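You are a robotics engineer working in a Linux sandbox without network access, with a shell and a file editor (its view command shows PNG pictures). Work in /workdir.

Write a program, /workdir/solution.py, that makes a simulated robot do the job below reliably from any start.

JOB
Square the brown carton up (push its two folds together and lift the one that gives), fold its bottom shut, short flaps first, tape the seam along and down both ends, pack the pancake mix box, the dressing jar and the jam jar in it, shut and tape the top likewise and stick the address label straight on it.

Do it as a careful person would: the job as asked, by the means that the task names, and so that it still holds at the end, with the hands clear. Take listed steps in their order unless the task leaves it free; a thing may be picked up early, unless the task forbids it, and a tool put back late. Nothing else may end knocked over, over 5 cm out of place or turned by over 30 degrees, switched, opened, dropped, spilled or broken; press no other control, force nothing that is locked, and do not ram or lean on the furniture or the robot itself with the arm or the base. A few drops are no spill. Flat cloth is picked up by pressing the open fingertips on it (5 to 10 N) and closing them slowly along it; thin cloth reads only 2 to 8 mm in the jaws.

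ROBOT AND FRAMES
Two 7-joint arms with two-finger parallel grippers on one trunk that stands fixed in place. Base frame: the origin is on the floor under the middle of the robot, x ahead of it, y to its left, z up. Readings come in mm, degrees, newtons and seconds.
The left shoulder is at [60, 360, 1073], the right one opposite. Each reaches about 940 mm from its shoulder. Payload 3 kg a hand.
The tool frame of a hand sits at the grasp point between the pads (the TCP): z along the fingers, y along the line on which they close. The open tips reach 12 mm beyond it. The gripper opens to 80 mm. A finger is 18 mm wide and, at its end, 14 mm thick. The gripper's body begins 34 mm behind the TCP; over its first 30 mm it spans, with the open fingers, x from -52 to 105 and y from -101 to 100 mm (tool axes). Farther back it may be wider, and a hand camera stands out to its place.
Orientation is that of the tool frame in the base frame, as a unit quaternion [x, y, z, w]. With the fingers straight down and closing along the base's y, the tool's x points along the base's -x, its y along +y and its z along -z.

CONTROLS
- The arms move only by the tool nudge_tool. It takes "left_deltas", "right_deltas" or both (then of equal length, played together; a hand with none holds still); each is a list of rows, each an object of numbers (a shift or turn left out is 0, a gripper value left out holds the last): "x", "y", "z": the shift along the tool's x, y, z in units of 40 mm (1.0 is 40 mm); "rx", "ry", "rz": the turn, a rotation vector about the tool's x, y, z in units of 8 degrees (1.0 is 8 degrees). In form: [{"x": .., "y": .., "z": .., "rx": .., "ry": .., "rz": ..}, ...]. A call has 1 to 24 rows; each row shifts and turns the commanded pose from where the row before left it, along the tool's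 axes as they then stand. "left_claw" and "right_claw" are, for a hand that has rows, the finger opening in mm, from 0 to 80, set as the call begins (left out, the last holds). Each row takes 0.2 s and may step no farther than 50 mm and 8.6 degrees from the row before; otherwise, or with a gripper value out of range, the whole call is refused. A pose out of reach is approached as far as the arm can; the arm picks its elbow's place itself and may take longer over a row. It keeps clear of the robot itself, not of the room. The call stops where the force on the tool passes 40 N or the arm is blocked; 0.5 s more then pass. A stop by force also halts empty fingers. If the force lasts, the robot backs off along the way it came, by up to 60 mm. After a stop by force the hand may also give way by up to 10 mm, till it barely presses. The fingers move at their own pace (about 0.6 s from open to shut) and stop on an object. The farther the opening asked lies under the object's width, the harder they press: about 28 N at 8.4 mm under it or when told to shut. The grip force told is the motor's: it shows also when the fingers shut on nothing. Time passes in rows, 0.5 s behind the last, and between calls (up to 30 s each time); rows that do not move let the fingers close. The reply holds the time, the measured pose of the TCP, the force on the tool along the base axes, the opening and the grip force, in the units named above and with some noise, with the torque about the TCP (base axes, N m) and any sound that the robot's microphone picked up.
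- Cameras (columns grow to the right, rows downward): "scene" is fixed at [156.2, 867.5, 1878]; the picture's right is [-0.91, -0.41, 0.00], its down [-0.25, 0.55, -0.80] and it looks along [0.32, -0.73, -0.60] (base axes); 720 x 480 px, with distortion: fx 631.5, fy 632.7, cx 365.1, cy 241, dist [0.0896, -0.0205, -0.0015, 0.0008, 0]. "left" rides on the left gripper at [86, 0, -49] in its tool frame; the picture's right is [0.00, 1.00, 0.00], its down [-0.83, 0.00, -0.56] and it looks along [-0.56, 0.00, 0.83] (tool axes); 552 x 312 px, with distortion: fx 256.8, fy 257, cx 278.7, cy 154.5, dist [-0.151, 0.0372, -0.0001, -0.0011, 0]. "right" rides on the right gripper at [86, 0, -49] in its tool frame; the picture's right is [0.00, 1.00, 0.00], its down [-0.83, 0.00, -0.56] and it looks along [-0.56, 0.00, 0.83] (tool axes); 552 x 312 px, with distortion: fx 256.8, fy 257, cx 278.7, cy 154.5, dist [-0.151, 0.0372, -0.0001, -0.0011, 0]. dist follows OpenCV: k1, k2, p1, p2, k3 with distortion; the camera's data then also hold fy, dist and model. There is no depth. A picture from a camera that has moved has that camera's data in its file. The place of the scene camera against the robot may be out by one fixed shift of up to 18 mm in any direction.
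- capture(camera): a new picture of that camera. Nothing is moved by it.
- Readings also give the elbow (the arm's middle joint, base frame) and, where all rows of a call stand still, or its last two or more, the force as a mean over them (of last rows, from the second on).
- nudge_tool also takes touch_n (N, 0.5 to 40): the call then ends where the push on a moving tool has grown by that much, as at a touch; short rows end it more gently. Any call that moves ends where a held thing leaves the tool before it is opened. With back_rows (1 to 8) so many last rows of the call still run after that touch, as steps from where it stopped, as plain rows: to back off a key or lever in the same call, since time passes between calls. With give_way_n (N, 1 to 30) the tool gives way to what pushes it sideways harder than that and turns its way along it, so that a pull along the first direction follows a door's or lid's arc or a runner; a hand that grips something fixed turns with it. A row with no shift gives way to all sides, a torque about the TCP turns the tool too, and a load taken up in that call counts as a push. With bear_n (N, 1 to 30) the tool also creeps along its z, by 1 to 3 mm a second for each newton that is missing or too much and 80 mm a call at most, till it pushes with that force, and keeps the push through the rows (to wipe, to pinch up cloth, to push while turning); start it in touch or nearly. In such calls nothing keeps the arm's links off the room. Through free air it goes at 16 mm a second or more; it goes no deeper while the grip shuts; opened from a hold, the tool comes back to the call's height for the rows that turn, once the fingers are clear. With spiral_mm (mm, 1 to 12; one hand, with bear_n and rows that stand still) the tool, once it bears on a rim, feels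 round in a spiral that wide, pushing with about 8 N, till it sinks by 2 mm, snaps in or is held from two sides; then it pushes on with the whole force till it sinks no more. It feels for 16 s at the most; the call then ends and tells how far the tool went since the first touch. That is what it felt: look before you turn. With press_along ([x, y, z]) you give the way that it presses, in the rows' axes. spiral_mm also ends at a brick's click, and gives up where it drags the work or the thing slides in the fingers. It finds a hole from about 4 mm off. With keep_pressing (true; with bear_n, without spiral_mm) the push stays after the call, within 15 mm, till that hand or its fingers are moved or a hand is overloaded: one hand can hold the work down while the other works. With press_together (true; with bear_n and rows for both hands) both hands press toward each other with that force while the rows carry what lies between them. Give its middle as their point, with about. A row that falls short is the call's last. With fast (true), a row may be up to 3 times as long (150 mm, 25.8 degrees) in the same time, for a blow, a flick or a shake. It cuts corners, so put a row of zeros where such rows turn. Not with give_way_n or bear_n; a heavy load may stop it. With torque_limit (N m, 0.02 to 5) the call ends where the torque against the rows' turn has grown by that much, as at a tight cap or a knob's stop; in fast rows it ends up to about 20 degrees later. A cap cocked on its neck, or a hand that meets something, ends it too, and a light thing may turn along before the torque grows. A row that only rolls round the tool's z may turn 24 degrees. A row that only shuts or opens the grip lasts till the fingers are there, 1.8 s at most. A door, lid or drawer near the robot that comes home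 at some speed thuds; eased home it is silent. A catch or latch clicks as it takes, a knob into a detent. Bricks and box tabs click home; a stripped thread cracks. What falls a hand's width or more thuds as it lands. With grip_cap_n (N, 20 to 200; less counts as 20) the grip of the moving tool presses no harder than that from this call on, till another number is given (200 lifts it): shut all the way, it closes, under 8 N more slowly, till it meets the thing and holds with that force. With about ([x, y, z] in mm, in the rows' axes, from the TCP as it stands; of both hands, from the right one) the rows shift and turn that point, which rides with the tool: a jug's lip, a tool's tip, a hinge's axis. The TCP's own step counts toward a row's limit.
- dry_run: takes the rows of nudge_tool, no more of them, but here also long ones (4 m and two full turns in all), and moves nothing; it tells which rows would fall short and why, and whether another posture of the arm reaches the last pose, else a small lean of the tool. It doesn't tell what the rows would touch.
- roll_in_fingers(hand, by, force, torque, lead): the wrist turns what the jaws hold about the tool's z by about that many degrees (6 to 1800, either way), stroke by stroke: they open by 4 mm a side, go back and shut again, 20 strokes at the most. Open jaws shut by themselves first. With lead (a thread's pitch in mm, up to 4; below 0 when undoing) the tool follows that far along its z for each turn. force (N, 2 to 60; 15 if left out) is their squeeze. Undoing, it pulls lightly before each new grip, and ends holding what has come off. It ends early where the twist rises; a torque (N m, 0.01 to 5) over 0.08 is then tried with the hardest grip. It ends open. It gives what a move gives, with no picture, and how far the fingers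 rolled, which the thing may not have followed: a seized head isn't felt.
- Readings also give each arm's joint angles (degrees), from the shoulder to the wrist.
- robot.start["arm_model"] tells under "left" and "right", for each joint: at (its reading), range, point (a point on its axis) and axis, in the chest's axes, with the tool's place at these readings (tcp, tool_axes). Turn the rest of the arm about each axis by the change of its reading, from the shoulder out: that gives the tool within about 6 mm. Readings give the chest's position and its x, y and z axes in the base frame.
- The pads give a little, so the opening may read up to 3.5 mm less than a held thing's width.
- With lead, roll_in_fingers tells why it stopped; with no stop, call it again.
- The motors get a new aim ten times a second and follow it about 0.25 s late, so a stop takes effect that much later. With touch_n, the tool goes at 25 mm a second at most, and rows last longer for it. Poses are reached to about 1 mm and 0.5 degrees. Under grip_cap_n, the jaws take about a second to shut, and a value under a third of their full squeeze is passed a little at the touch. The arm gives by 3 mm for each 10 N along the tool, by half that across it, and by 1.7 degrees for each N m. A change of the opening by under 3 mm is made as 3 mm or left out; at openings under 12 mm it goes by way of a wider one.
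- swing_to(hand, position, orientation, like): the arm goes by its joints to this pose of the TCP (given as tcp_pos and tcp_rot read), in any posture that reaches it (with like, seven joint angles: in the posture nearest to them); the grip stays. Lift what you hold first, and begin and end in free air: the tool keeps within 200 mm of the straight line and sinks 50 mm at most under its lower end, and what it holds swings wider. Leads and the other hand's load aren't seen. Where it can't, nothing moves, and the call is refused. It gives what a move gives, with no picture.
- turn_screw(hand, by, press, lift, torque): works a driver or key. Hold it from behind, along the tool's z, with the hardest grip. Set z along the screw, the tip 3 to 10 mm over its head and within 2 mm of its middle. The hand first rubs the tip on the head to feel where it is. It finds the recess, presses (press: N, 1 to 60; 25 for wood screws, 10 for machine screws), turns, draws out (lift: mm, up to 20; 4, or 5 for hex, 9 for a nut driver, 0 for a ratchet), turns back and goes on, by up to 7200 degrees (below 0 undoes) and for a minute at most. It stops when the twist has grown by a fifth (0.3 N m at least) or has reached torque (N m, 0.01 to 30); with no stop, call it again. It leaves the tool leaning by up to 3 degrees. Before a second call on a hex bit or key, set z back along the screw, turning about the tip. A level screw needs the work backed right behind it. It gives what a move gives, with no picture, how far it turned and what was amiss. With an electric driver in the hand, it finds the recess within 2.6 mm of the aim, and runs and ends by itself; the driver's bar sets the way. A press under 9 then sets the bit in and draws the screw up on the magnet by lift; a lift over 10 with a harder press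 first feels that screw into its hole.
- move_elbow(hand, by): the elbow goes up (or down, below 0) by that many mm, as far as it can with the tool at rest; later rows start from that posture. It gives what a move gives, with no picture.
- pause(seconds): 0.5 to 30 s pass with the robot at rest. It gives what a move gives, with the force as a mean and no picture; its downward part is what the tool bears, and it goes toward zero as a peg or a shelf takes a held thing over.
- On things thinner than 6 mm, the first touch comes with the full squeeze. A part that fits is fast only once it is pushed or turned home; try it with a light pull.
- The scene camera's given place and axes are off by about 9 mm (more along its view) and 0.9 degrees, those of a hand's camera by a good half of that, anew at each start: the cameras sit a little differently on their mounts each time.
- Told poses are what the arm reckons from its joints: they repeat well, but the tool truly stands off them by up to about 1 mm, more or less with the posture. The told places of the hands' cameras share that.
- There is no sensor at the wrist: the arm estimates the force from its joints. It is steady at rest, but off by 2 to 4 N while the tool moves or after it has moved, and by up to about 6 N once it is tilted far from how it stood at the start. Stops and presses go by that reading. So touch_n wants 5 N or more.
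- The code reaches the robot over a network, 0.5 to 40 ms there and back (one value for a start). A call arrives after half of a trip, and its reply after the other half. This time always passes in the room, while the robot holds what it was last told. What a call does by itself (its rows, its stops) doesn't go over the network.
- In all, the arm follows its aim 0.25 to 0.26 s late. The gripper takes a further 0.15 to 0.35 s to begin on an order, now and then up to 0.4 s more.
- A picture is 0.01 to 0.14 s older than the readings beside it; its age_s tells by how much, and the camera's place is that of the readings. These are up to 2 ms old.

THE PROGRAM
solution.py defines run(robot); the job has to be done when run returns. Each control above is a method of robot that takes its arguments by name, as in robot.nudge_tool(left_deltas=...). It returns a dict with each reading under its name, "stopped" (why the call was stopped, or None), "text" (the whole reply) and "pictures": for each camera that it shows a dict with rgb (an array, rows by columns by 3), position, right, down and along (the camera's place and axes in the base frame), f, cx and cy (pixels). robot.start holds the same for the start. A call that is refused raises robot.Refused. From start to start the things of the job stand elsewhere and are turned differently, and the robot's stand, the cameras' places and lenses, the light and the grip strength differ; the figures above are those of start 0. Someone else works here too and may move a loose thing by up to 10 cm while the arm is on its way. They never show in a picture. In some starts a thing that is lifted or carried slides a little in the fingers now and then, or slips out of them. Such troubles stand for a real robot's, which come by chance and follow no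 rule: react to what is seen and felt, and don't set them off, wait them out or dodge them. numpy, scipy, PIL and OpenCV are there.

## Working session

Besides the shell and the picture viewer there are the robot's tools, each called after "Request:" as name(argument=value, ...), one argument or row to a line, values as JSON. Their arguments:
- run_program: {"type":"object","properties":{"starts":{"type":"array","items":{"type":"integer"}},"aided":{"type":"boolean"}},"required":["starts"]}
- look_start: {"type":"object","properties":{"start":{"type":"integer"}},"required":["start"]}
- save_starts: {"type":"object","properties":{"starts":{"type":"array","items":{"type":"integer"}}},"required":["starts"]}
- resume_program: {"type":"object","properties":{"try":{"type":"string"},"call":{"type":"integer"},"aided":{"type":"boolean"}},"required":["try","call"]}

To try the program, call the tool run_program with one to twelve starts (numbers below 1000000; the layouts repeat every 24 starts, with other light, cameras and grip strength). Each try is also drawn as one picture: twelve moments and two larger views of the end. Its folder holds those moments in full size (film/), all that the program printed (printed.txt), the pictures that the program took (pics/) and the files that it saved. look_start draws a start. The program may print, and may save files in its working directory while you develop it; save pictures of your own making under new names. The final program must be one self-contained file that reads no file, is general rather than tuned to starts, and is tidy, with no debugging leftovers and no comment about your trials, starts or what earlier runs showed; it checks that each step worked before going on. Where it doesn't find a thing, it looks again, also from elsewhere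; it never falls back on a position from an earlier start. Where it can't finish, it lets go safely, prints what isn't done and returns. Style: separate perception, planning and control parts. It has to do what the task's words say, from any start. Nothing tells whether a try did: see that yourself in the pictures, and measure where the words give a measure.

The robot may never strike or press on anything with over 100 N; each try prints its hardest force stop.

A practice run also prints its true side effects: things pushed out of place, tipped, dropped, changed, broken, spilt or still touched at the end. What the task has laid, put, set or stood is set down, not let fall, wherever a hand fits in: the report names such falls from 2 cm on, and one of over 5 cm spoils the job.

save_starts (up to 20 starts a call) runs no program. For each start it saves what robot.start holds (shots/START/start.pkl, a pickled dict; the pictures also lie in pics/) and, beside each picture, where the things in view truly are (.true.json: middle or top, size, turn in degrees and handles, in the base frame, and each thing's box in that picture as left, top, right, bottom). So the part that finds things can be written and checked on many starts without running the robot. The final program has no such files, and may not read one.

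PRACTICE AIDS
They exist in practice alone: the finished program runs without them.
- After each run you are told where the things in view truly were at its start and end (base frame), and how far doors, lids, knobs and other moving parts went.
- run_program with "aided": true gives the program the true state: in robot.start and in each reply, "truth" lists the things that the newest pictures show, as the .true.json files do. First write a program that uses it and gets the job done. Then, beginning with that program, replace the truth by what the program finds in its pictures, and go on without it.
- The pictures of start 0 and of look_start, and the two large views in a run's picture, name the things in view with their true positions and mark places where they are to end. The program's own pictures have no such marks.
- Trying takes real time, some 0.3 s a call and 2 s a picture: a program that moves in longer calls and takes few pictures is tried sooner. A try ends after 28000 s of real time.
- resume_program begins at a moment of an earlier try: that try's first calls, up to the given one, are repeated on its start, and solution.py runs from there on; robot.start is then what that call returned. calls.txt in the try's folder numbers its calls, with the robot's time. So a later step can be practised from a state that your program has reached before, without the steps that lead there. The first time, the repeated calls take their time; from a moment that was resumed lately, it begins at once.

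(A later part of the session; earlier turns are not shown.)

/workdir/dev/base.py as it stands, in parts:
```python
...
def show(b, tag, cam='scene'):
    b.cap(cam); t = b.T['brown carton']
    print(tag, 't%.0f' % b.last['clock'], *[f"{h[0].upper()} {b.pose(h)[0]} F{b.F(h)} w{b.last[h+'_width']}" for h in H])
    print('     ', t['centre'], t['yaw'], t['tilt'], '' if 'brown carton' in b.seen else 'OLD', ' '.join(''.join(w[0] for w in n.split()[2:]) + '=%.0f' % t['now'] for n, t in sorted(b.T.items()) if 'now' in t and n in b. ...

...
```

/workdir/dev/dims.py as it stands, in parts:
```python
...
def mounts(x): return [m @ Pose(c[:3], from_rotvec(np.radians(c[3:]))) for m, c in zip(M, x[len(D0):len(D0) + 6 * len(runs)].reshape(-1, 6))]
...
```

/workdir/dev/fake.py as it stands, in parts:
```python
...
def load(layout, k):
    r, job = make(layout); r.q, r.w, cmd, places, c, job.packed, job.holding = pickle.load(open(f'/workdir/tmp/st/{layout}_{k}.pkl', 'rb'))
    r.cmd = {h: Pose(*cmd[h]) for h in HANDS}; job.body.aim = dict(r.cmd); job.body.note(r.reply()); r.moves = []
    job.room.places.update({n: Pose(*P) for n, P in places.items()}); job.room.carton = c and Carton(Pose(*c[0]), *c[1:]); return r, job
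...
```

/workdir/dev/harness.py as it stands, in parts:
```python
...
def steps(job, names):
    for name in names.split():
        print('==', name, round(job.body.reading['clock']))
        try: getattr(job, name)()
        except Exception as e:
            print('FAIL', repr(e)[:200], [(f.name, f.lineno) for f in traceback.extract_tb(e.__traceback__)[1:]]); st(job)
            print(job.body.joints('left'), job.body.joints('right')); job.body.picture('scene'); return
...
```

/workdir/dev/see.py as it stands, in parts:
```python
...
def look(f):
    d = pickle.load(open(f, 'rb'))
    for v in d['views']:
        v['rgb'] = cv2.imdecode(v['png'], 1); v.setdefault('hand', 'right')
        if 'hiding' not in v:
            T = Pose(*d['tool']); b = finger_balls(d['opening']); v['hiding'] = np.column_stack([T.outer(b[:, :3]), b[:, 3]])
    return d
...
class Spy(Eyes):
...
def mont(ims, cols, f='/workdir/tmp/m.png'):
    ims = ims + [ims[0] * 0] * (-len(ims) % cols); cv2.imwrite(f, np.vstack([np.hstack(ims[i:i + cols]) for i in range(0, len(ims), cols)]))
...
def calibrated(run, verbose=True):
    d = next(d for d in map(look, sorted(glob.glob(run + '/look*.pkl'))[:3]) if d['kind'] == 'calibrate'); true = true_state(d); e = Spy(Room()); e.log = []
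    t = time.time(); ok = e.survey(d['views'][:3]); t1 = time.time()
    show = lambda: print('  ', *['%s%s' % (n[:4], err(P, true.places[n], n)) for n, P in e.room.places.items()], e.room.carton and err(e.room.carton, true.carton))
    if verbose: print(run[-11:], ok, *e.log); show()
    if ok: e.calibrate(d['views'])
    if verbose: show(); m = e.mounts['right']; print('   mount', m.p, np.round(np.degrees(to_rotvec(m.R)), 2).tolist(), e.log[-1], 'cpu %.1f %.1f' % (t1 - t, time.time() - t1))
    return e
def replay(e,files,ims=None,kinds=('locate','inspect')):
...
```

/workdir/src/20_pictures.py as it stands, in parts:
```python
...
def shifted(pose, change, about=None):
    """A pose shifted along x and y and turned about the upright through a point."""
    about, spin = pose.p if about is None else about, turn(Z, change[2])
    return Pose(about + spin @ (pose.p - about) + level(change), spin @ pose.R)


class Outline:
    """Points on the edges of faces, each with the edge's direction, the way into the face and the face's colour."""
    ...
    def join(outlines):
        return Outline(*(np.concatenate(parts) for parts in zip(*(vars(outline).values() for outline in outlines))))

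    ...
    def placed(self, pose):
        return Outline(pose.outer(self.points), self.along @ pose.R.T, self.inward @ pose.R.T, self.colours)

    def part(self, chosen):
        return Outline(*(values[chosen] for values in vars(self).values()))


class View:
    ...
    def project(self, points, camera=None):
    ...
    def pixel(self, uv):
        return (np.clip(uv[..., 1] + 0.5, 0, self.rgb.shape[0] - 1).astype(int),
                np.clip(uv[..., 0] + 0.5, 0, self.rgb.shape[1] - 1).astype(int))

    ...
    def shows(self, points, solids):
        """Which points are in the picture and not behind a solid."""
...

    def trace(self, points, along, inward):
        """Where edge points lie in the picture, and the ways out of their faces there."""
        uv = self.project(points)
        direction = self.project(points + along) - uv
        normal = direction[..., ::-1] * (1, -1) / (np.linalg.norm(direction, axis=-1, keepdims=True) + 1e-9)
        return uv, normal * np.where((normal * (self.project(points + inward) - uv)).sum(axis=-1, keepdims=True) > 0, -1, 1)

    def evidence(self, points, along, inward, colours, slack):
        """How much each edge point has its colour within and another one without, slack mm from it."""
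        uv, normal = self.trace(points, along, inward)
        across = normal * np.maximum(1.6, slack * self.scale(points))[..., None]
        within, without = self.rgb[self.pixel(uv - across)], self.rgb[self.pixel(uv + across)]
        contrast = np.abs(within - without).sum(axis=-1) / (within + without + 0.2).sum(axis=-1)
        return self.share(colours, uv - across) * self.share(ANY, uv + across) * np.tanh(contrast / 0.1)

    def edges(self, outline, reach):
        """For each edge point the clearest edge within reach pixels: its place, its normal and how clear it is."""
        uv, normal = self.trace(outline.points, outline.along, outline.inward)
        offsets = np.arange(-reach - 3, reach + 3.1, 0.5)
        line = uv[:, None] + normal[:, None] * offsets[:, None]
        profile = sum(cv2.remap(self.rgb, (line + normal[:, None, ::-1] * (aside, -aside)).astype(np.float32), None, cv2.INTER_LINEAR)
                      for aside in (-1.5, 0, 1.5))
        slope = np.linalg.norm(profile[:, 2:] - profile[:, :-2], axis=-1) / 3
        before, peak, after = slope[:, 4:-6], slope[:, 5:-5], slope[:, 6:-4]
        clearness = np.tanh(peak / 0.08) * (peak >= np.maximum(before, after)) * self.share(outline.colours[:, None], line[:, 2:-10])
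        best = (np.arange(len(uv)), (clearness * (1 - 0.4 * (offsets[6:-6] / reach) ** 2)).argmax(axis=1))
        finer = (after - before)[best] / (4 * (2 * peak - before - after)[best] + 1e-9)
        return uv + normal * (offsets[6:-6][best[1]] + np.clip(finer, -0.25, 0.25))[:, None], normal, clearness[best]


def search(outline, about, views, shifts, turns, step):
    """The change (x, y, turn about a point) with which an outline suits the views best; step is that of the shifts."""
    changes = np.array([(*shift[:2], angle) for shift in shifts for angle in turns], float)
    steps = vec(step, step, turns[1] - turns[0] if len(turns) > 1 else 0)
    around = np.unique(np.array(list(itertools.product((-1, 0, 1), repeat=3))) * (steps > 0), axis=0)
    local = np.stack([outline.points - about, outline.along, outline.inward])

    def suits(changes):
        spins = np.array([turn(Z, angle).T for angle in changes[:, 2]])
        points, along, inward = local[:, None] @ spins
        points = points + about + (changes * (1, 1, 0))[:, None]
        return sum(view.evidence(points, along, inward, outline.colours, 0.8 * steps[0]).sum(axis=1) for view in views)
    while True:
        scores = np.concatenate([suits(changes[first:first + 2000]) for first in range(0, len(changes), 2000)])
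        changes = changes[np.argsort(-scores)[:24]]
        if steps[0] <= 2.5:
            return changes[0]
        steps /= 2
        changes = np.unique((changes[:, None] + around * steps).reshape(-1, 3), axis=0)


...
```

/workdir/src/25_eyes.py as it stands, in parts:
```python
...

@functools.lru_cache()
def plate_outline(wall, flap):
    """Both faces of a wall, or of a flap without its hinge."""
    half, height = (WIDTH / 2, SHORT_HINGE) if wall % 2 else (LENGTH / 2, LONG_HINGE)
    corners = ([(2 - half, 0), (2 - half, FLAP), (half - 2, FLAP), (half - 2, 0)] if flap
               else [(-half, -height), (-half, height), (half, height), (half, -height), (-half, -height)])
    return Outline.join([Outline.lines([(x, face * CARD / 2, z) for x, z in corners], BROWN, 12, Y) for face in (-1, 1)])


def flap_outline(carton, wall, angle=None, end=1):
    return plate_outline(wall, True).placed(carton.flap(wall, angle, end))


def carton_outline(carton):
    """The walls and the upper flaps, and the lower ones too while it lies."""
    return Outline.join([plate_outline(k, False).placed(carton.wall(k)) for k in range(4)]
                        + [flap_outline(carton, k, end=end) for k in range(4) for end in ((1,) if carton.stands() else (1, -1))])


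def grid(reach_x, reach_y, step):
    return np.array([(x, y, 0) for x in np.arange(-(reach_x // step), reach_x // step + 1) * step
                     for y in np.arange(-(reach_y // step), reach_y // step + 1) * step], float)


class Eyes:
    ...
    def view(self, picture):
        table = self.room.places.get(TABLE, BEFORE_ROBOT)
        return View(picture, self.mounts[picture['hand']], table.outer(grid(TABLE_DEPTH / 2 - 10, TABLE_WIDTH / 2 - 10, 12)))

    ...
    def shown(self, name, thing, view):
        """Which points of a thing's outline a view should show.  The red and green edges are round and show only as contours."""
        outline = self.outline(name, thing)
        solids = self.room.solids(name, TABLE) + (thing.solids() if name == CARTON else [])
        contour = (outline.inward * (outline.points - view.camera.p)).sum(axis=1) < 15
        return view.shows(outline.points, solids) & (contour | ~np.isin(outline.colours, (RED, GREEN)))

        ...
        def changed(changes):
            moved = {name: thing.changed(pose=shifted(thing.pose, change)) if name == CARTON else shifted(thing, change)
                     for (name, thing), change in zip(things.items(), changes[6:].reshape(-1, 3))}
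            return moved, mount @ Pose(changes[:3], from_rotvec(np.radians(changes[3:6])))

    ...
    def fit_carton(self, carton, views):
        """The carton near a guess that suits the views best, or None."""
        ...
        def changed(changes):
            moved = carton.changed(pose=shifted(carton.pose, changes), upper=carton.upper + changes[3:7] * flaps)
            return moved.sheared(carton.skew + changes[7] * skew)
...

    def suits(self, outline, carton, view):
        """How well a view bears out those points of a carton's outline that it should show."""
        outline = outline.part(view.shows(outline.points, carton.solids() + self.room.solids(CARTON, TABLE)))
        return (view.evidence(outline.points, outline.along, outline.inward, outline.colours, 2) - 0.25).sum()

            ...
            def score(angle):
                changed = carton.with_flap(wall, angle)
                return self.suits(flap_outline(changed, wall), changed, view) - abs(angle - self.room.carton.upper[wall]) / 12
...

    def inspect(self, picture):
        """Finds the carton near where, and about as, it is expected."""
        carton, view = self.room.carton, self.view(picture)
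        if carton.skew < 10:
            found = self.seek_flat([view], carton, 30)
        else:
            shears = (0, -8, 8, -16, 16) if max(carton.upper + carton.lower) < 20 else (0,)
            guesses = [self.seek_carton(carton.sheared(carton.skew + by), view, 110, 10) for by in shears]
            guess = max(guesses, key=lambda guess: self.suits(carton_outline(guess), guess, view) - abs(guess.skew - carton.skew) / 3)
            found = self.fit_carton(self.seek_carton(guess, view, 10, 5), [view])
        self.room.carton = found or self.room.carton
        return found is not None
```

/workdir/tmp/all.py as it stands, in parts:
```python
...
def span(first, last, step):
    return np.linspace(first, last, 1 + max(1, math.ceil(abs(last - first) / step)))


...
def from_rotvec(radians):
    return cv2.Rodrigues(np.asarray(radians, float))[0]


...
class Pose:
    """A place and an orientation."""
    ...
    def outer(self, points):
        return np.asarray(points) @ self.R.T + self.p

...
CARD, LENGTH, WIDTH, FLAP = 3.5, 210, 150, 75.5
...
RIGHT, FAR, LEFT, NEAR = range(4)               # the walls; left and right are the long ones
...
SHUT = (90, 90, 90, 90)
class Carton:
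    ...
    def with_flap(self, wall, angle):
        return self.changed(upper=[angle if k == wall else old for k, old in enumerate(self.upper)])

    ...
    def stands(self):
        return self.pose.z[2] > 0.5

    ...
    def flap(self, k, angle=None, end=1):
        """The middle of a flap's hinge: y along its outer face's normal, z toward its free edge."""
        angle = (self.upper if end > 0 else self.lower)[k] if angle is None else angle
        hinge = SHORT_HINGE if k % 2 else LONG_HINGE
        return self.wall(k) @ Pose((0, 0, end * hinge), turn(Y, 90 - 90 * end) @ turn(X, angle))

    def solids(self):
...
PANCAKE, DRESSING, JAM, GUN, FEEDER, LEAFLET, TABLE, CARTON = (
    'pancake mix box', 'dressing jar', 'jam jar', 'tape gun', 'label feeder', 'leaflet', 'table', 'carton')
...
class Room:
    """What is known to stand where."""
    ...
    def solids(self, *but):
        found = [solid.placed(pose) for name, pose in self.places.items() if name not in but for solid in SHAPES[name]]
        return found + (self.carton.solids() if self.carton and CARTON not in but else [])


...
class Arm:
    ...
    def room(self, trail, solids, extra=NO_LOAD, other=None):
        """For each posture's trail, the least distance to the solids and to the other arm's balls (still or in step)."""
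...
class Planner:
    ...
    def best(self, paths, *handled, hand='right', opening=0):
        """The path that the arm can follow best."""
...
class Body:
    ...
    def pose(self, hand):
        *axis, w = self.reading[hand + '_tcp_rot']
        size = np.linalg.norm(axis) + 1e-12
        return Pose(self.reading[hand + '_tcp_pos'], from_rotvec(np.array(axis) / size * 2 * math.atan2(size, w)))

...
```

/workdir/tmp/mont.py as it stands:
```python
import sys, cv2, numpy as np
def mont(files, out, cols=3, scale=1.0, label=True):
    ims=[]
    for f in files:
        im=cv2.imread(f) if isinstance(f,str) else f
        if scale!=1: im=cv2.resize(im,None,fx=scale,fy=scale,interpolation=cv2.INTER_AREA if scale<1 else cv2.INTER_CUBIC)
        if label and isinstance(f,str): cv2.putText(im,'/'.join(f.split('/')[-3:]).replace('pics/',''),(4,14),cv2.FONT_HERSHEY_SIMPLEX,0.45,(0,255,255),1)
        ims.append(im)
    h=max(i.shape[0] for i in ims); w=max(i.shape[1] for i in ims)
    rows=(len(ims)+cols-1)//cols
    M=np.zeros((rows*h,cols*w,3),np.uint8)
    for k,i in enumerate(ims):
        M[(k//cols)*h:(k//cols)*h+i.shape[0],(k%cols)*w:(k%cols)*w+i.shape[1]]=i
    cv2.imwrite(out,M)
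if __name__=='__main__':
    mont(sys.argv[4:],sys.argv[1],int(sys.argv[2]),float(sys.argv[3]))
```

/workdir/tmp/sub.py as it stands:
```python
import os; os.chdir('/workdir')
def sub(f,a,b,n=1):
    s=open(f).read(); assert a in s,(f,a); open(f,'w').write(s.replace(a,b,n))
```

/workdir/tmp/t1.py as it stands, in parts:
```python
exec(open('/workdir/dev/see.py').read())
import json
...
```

View /workdir/tmp/m.png

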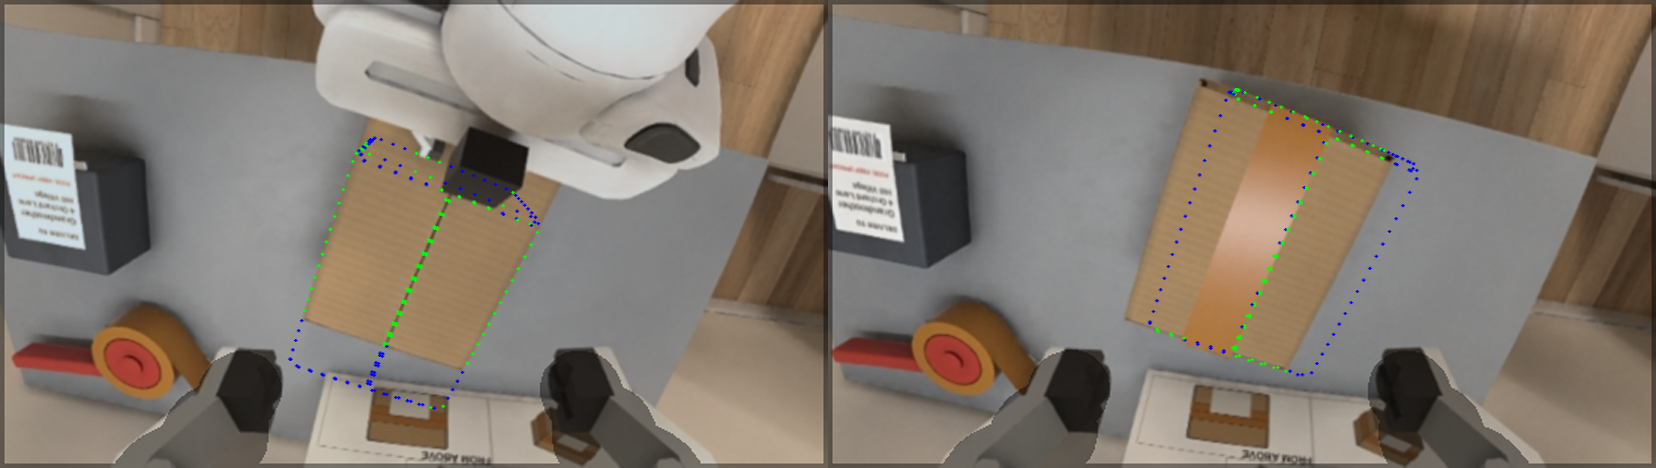

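```bash
cd /workdir; python3 - <<'E'
exec(open('/workdir/tmp/sub.py').read())
f='src/20_pictures.py'
sub(f,'''    def trace(self''','''    def weights(self, points):
        """Edges that fall together in the picture share one weight."""
        uv = self.project(points).astype(np.float32)
        return 1 / np.exp(-np.square(uv[:, None] - uv).sum(axis=-1) / 50).sum(axis=1)

    def trace(self''')
sub(f,"def search(outline, about, views, shifts, turns, step):","def search(outline, about, views, shifts, turns, step, weights=1):")
sub(f,"return sum(view.evidence(points, along, inward, outline.colours, 0.8 * steps[0]).sum(axis=1) for view in views)",
"return sum((view.evidence(points, along, inward, outline.colours, 0.8 * steps[0]) * weights).sum(axis=1) for view in views)")
f='src/25_eyes.py'
s=open(f).read(); i=s.index("    def suits("); j=s.index("    def inspect(")
s=s[:i]+'''    def suits(self, carton, view):
        """How well a view bears out those edges of a carton that it should show."""
        outline = carton_outline(carton).part(self.shown(CARTON, carton, view))
        return (view.evidence(outline.points, outline.along, outline.inward, outline.colours, 2) - 0.25) @ view.weights(outline.points)

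    def seek_carton(self, carton, view, reach, step):
        outline = carton_outline(carton).part(self.shown(CARTON, carton, view))
        turns = span(-reach / 5, reach / 5, step / 2.5)
        change = search(outline, carton.pose.p, [view], grid(reach, reach, step), turns, step, view.weights(outline.points))
        return carton.changed(pose=shifted(carton.pose, change))

    def seek_flaps(self, carton, view):
        """The carton with the angles of the flaps that suit a view best."""
        walls, angles = ((LEFT, RIGHT), range(0, 61, 4)) if carton.upper == SHUT else ((LEFT, RIGHT, FAR, NEAR), range(-81, 91, 3))
        for wall in walls if carton.stands() else ():
            carton = max((carton.with_flap(wall, angle) for angle in (carton.upper[wall], *angles)),
                         key=lambda guess: self.suits(guess, view) - abs(guess.upper[wall] - self.room.carton.upper[wall]) / 20)
        return carton

'''+s[j:]
open(f,'w').write(s)
sub(f,"""            guess = max(guesses, key=lambda guess: self.suits(carton_outline(guess), guess, view) - abs(guess.skew - carton.skew) / 3)
            found = self.fit_carton(self.seek_carton(guess, view, 10, 5), [view])
""","""            guess = max(guesses, key=lambda guess: self.suits(guess, view) - abs(guess.skew - carton.skew) / 5)
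            found = self.fit_carton(self.seek_carton(self.seek_flaps(guess, view), view, 10, 5), [view])
""")
sub(f,"""    return Outline.join([plate_outline(k, False).placed(carton.wall(k)) for k in range(4)]
                        + [flap_outline(carton, k, end=end) for k in range(4) for end in ((1,) if carton.stands() else (1, -1))])""",
"""    ends = (1,) if carton.stands() else (1, -1)
    return Outline.join([plate_outline(k, False).placed(carton.wall(k)) for k in range(4)]
                        + [plate_outline(k, True).placed(carton.flap(k, end=end)) for k in range(4) for end in ends])""")
sub(f,'''def flap_outline(carton, wall, angle=None, end=1):
    return plate_outline(wall, True).placed(carton.flap(wall, angle, end))


''','')
E
cat > tmp/t.py <<'E'
exec(open('/workdir/dev/see.py').read())
e=Spy(Room()); c=pickle.load(open('/workdir/tmp/mount11.pkl','rb'))
e.mounts['right']=Pose(c[:3],from_rotvec(np.radians(c[3:])))
ims=[]
replay(e,sorted(glob.glob('/workdir/runs/0[56]*_start11/look*.pkl')),ims,('inspect',))
replay(calibrated('/workdir/runs/065_start19',False),sorted(glob.glob('/workdir/runs/06[567]_start19/look*.pkl')),ims,('inspect',))
E
python3 tmp/t.py
```

```text
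052 001 r  cart 287/303 (0.5 -0.0 0.1) flaps [-2.1 -0.7  2.5 -1.1] skew 90.0 5.0s
052 004 r  cart 285/303 (0.0 -0.0 0.1) flaps [-2.9 -0.3  3.  -0.6] skew 90.0 4.3s
052 007 r  cart 310/332 (0.1 0.2 0.1) flaps [-3.2 -1.4  0.5 -0.6] skew 90.0 4.5s
053 001 r  cart 237/281 (-0.4 0.6 -0.0) flaps [ 2.8 -1.9  0.1 -0.3] skew 90.0 4.4s
054 001 r  cart 252/301 (0.6 -1.3 0.3) flaps [ 0.8  0.2 -0.8 -2.8] skew 90.0 4.9s
054 002 r  cart 276/298 (0.7 0.5 0.0) flaps [-3.9  0.6 -4.3 -3. ] skew 90.0 5.1s
055 001 r  cart 252/301 (0.5 -1.3 0.3) flaps [ 0.8  0.5 -0.8 -2.8] skew 90.0 5.2s
055 002 r  cart 277/308 (0.9 -0.2 0.4) flaps [-3.7  0.4  1.7 -0.7] skew 90.0 5.1s
055 003 r  cart 273/308 (0.4 -0.1 0.2) flaps [-3.8 -2.2 -1.1 -0.7] skew 90.0 5.2s
055 004 r  cart 284/306 (0.7 -0.5 0.2) flaps [-3.6  0.1  0.8 -1.1] skew 90.0 4.9s
055 005 r  cart 304/334 (0.7 -0.3 0.3) flaps [-2.9  0.4  0.7 -0.4] skew 90.0 4.8s
057 001 r  cart 283/314 (1.1 -0.0 0.3) flaps [-5.5  0.8  0.8  1.3] skew 90.0 5.0s
057 004 r  cart 301/332 (0.7 -0.3 0.3) flaps [-4.   0.5 -0.8 -0.8] skew 90.0 5.2s
057 007 r  cart 304/334 (0.7 -0.4 0.2) flaps [-2.8  0.6 -0.3 -0.3] skew 90.0 5.3s
057 010 r  cart 281/310 (0.7 -0.1 0.2) flaps [-2.3  0.5 -0.5  0.1] skew 90.0 4.9s
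057 011 r  cart 264/326 (0.4 -1.1 0.3) flaps [ 0.7  0.5 -0.5  0.1] skew 90.0 5.1s
058 001 r  cart 251/280 (0.9 -0.5 0.2) flaps [-5.5  0.5 -3.6 -0.3] skew 90.0 4.7s
058 002 r  cart 269/321 (0.5 -0.2 0.2) flaps [-0.3 -1.5 -0.1 50.7] skew 90.0 4.8s
058 003 r  cart 236/286 (0.6 0.9 0.2) flaps [-1.3  1.2  0.9 -0.1] skew 90.0 4.5s
058 004 r  cart 239/275 (0.6 0.4 0.3) flaps [-1.   1.1  0.6 -0.4] skew 90.0 4.4s
058 005 r  cart 210/265 (1.0 0.2 0.4) flaps [-0.2  2.5 10.   7.4] skew 90.0 4.2s
060 001 r  cart 103/205 (52.9 -10.9 0.1) flaps [0.4 0.3 0.  0.3] skew 90.0 1.7s
061 011 r  cart 98/202 (0.3 -0.0 0.4) flaps [-0.2  0.1 -0.3  0.1] skew 90.0 1.6s
065 003 r  cart 250/300 (-1.2 -2.4 0.0) 0.4s
065 008 r  cart 227/305 (-2.9 -2.1 -0.6) 0.3s
065 009 r  cart 169/214 (-2.5 -33.9 -0.3) flaps [0 0 0 0] skew 105.6 6.9s
066 001 r  cart 169/211 (-1.7 -38.9 0.2) flaps [0 0 0 0] skew 106.9 6.5s
066 002 r  cart 236/338 (0.1 -2.5 -0.1) flaps [ 1.1 -0.4 -0.8 -6.6] skew 80.9 13.3s
066 003 r  cart 246/383 (0.1 0.6 -0.3) flaps [-1.2  1.5  0.9 -0.5] skew 88.3 4.8s
066 004 r  cart 216/300 (-0.0 -0.4 -0.1) flaps [-0.7  1.6  0.8 -0.5] skew 88.2 4.8s
066 005 r  cart 102/104 (-0.6 -1.0 -0.0) flaps [-0.3  0.  -0.3  0. ] skew 90.0 1.0s
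```

```bash
cd /workdir; cat > tmp/t.py <<'E'
exec(open('/workdir/dev/see.py').read())
e=Spy(Room()); c=pickle.load(open('/workdir/tmp/mount11.pkl','rb'))
e.mounts['right']=Pose(c[:3],from_rotvec(np.radians(c[3:])))
ims=[]; F=['/workdir/runs/058_start11/look002.pkl','/workdir/runs/058_start11/look005.pkl']
replay(e,F,ims,('inspect',))
for f in F: d=look(f); print(d['prior']['carton']['upper'],d['after']['carton']['upper'])
mont(ims,2)
E
python3 tmp/t.py
```

```text
058 002 r  cart 269/321 (0.5 -0.2 0.2) flaps [-0.3 -1.5 -0.1 50.7] skew 90.0 4.4s
058 005 r  cart 210/265 (1.0 0.2 0.4) flaps [-0.2  2.5 10.   7.4] skew 90.0 3.6s
(-6, -0.8, -6, -1.3) (-9.7, -0.8, -10.4, -1.3)
(-9.7, 90, 50, 90) (-9.8, 80.1, 17.0, 80.9)
```

View /workdir/tmp/m.png

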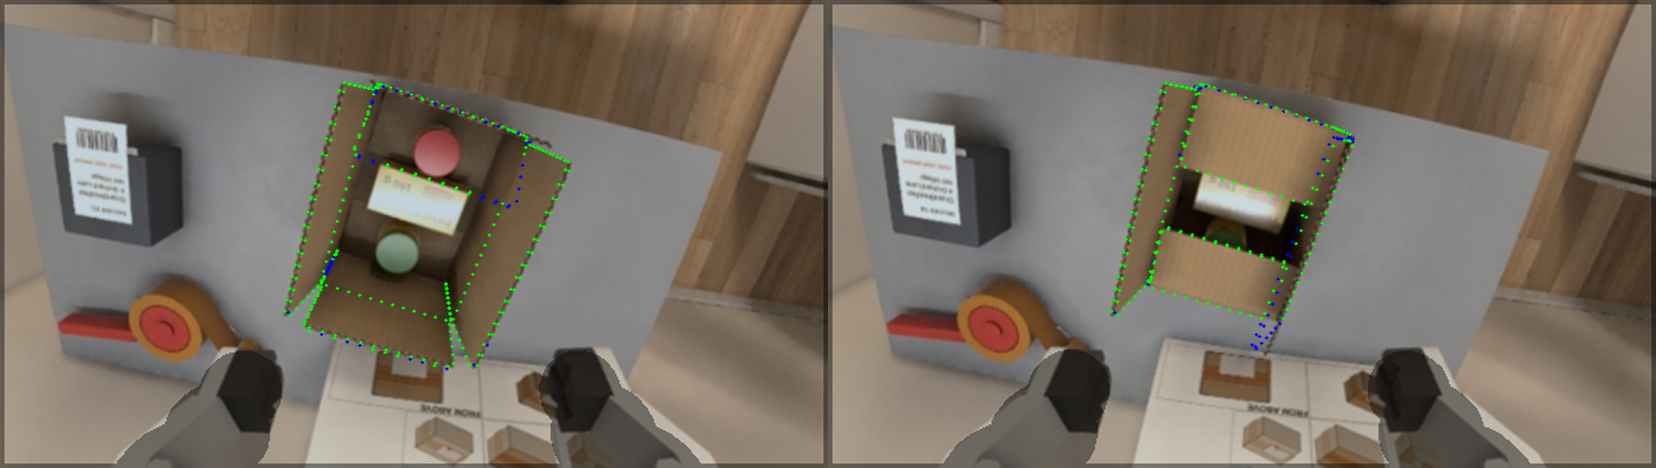

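```bash
cd /workdir; python3 - <<'E'
exec(open('/workdir/tmp/sub.py').read())
f='src/20_pictures.py'
sub(f,'''    def edges(self''','''    def unevenness(self, points):
        """How much the colours at some points of one face differ."""
        colours = self.rgb[self.pixel(self.project(points))]
        usual = np.median(colours, axis=0) if len(points) else np.ones(3)
        return np.tanh((np.abs(colours - usual).sum(axis=1) / usual.sum() / 0.25) ** 2) @ self.weights(points)

    def edges(self''')
f='src/25_eyes.py'
sub(f,"""            carton = max((carton.with_flap(wall, angle) for angle in (carton.upper[wall], *angles)),
                         key=lambda guess: self.suits(guess, view) - abs(guess.upper[wall] - self.room.carton.upper[wall]) / 20)
""","""            def score(guess):
                face = guess.flap(wall).outer(FLAP_FACE)
                return (self.suits(guess, view) - view.unevenness(face[view.shows(face, guess.solids()[:3 * wall + 1] + guess.solids()[3 * wall + 2:])]) / 2
                        - abs(guess.upper[wall] - self.room.carton.upper[wall]) / 15)
            carton = max((carton.with_flap(wall, angle) for angle in (carton.upper[wall], *angles)), key=score)
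""")
sub(f,"face[view.shows(face, guess.solids()[:3 * wall + 1] + guess.solids()[3 * wall + 2:])]","face[view.shows(face, guess.solids())]")
sub(f,'''@functools.lru_cache()
def plate_outline''','''FLAP_FACE = np.array([(x, face * CARD / 2, z) for x in range(-60, 61, 20) for z in (12, 29, 46, 63) for face in (-1, 1)])


@functools.lru_cache()
def plate_outline''')
E
cat > tmp/t.py <<'E'
exec(open('/workdir/dev/see.py').read())
e=Spy(Room()); c=pickle.load(open('/workdir/tmp/mount11.pkl','rb'))
e.mounts['right']=Pose(c[:3],from_rotvec(np.radians(c[3:])))
ims=[]
replay(e,sorted(glob.glob('/workdir/runs/05[378]*_start11/look*.pkl')),ims,('inspect',))
replay(calibrated('/workdir/runs/065_start19',False),sorted(glob.glob('/workdir/runs/066_start19/look*.pkl'))[1:],ims,('inspect',))
E
python3 tmp/t.py
```

```text
053 001 r  cart 243/293 (-0.5 0.6 -0.1) flaps [ 0.1 -2.1  0.1 -0.2] skew 90.0 5.4s
057 001 r  cart 283/314 (1.1 -0.0 0.3) flaps [-5.5  0.8  0.8  1.3] skew 90.0 5.3s
057 004 r  cart 301/332 (0.7 -0.3 0.3) flaps [-4.   0.5 -0.8 -0.8] skew 90.0 5.9s
057 007 r  cart 275/300 (0.8 -0.4 0.2) flaps [-2.8  0.6 -0.4 -0.6] skew 90.0 5.7s
057 010 r  cart 281/310 (0.7 -0.1 0.2) flaps [-2.3  0.5 -0.5  0.1] skew 90.0 5.7s
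057 011 r  cart 264/326 (0.4 -1.1 0.3) flaps [ 0.7  0.5 -0.5  0.1] skew 90.0 5.6s
058 001 r  cart 251/280 (0.9 -0.5 0.2) flaps [-5.5  0.5 -3.6 -0.3] skew 90.0 5.3s
058 002 r  cart 292/346 (0.3 -0.4 0.3) flaps [-0.1 -1.5 -0.3  0.1] skew 90.0 5.7s
058 003 r  cart 236/286 (0.6 0.9 0.2) flaps [-1.3  1.2  0.9 -0.1] skew 90.0 5.3s
058 004 r  cart 239/275 (0.6 0.4 0.3) flaps [-1.   1.1  0.6 -0.4] skew 90.0 4.4s
058 005 r  cart 210/265 (1.0 0.2 0.4) flaps [-0.2  2.5 10.   7.4] skew 90.0 3.7s
066 002 r  cart 236/338 (0.1 -2.5 -0.1) flaps [ 1.1 -0.4 -0.8 -6.6] skew 80.9 9.4s
066 003 r  cart 246/383 (0.1 0.6 -0.3) flaps [-1.2  1.5  0.9 -0.5] skew 88.3 4.4s
066 004 r  cart 216/300 (-0.0 -0.4 -0.1) flaps [-0.7  1.6  0.8 -0.5] skew 88.2 4.3s
066 005 r  cart 102/104 (-0.6 -1.0 -0.0) flaps [-0.3  0.  -0.3  0. ] skew 90.0 1.3s
```

```bash
cd /workdir; for r in 036 038 039 042 044 061 064; do echo $r $(ls runs/${r}_*/pics | grep right.png | tr '\n' ' '); done; cat runs/061_start11/printed.txt | grep -v "see\|miss" | head -60
```

```text
036
038
039
042
044 405_right.png 413_right.png
061 755_right.png 758_right.png 762_right.png 771_right.png 774_right.png 778_right.png 824_right.png 827_right.png 831_right.png 841_right.png 844_right.png 848_right.png 853_right.png 856_right.png 859_right.png 863_right.png 867_right.png 870_right.png 873_right.png 876_right.png 879_right.png 883_right.png 886_right.png 889_right.png 892_right.png 895_right.png
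064 945_right.png
== tape 937
    heard: rip
    heard: rip, rip
    heard: rip, rip, rip, rip
    heard: rip, rip, rip, rip
    heard: rip, rip
    heard: rip
    heard: rip, snap, rip
    heard: snap
rips 16 ['rip', 'rip', 'rip', 'rip', 'rip', 'rip', 'rip', 'rip', 'rip', 'rip', 'rip', 'rip', 'rip', 'rip', 'rip', 'rip', 'snap', 'snap']
== label 1119
  t1122 carton [ 674.8 -242.2  792.2] yaw -11.0 [90.2 89.9 90.3 89.9] 90
at [ 636.3 -615.4  827.8] [ 0.2 -0.3 -0.3] 49.9 [687.0, -615.0, 815.0] -90.0 0 [76.0, 114.0, 0.0] [814.0, 816.0]
grip [ 638.  -615.4  832. ] [3.4 0.7 6.2] 0.3 [689.0, -615.0, 824.0] -90.0 0 [76.0, 114.0, 0.0] [815.0, 834.0]
peeled [ 686.8 -615.7  957.2] [ 0.7 -1.4  1.2] 0.3 [727.0, -615.0, 923.0] -90.0 43 [76.0, 114.0, 0.0] [887.0, 959.0]
over [ 665.  -278.1  979.9] [-1.3 -0.1 -1.1] 0.3 [696.0, -283.0, 937.0] -101.0 55 [76.0, 114.0, 0.0] [892.0, 982.0]
lay [ 651.3 -274.7  919. ] [-0.8  0.2  0.1] 0.3 [690.0, -282.0, 883.0] -101.0 43 [76.0, 114.0, 0.0] [845.0, 922.0]
lay [ 635.7 -272.6  898.7] [ 0.6 -0.2 -1.8] 0.3 [680.0, -281.0, 873.0] -101.0 29 [76.0, 114.0, 0.0] [845.0, 901.0]
lay [ 626.  -270.4  874.6] [ 1.6 -0.3 -0.2] 0.3 [673.0, -279.0, 861.0] -101.0 5 [76.0, 114.0, 0.0] [845.0, 877.0]
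lay [ 623.3 -270.1  869.1] [ 4.  -2.6  9.4] 0.3 [671.0, -279.0, 858.0] -101.0 2 [76.0, 114.0, 0.0] [845.0, 872.0]
open [ 622.6 -269.5  869.9] [ 1.6 -0.8  0.9] 12.3 [669.0, -278.0, 857.0] -101.0 3 [76.0, 114.0, 0.0] [845.0, 869.0]
back [ 615.8 -268.3  877.4] [0.9 0.5 1. ] 12.3 [668.0, -278.0, 858.0] -101.0 13 [76.0, 114.0, 0.0] [845.0, 870.0]
back [ 608.7 -267.1  884.4] [-0.3 -0.8  0.4] 12.3 [666.0, -278.0, 845.0] -101.0 0 [76.0, 114.0, 0.0] [845.0, 845.0]
back [ 594.7 -264.3  898.6] [-0.8 -1.  -0.1] 12.3 [666.0, -278.0, 845.0] -101.0 0 [76.0, 114.0, 0.0] [845.0, 845.0]
off [ 594.5 -264.4  995.1] [ 2.1 -0.4  1. ] 12.3 [666.0, -278.0, 845.0] -101.0 0 [76.0, 114.0, 0.0] [845.0, 845.0]
```

```bash
cd /workdir; python3 tmp/mont.py tmp/m.png 3 1 runs/044_start*/pics/405_right.png runs/044_start*/pics/413_right.png runs/064_start11/pics/945_right.png runs/061_start11/pics/{859,863,867,873,876,895}_right.png
```

```text
(no output)
```

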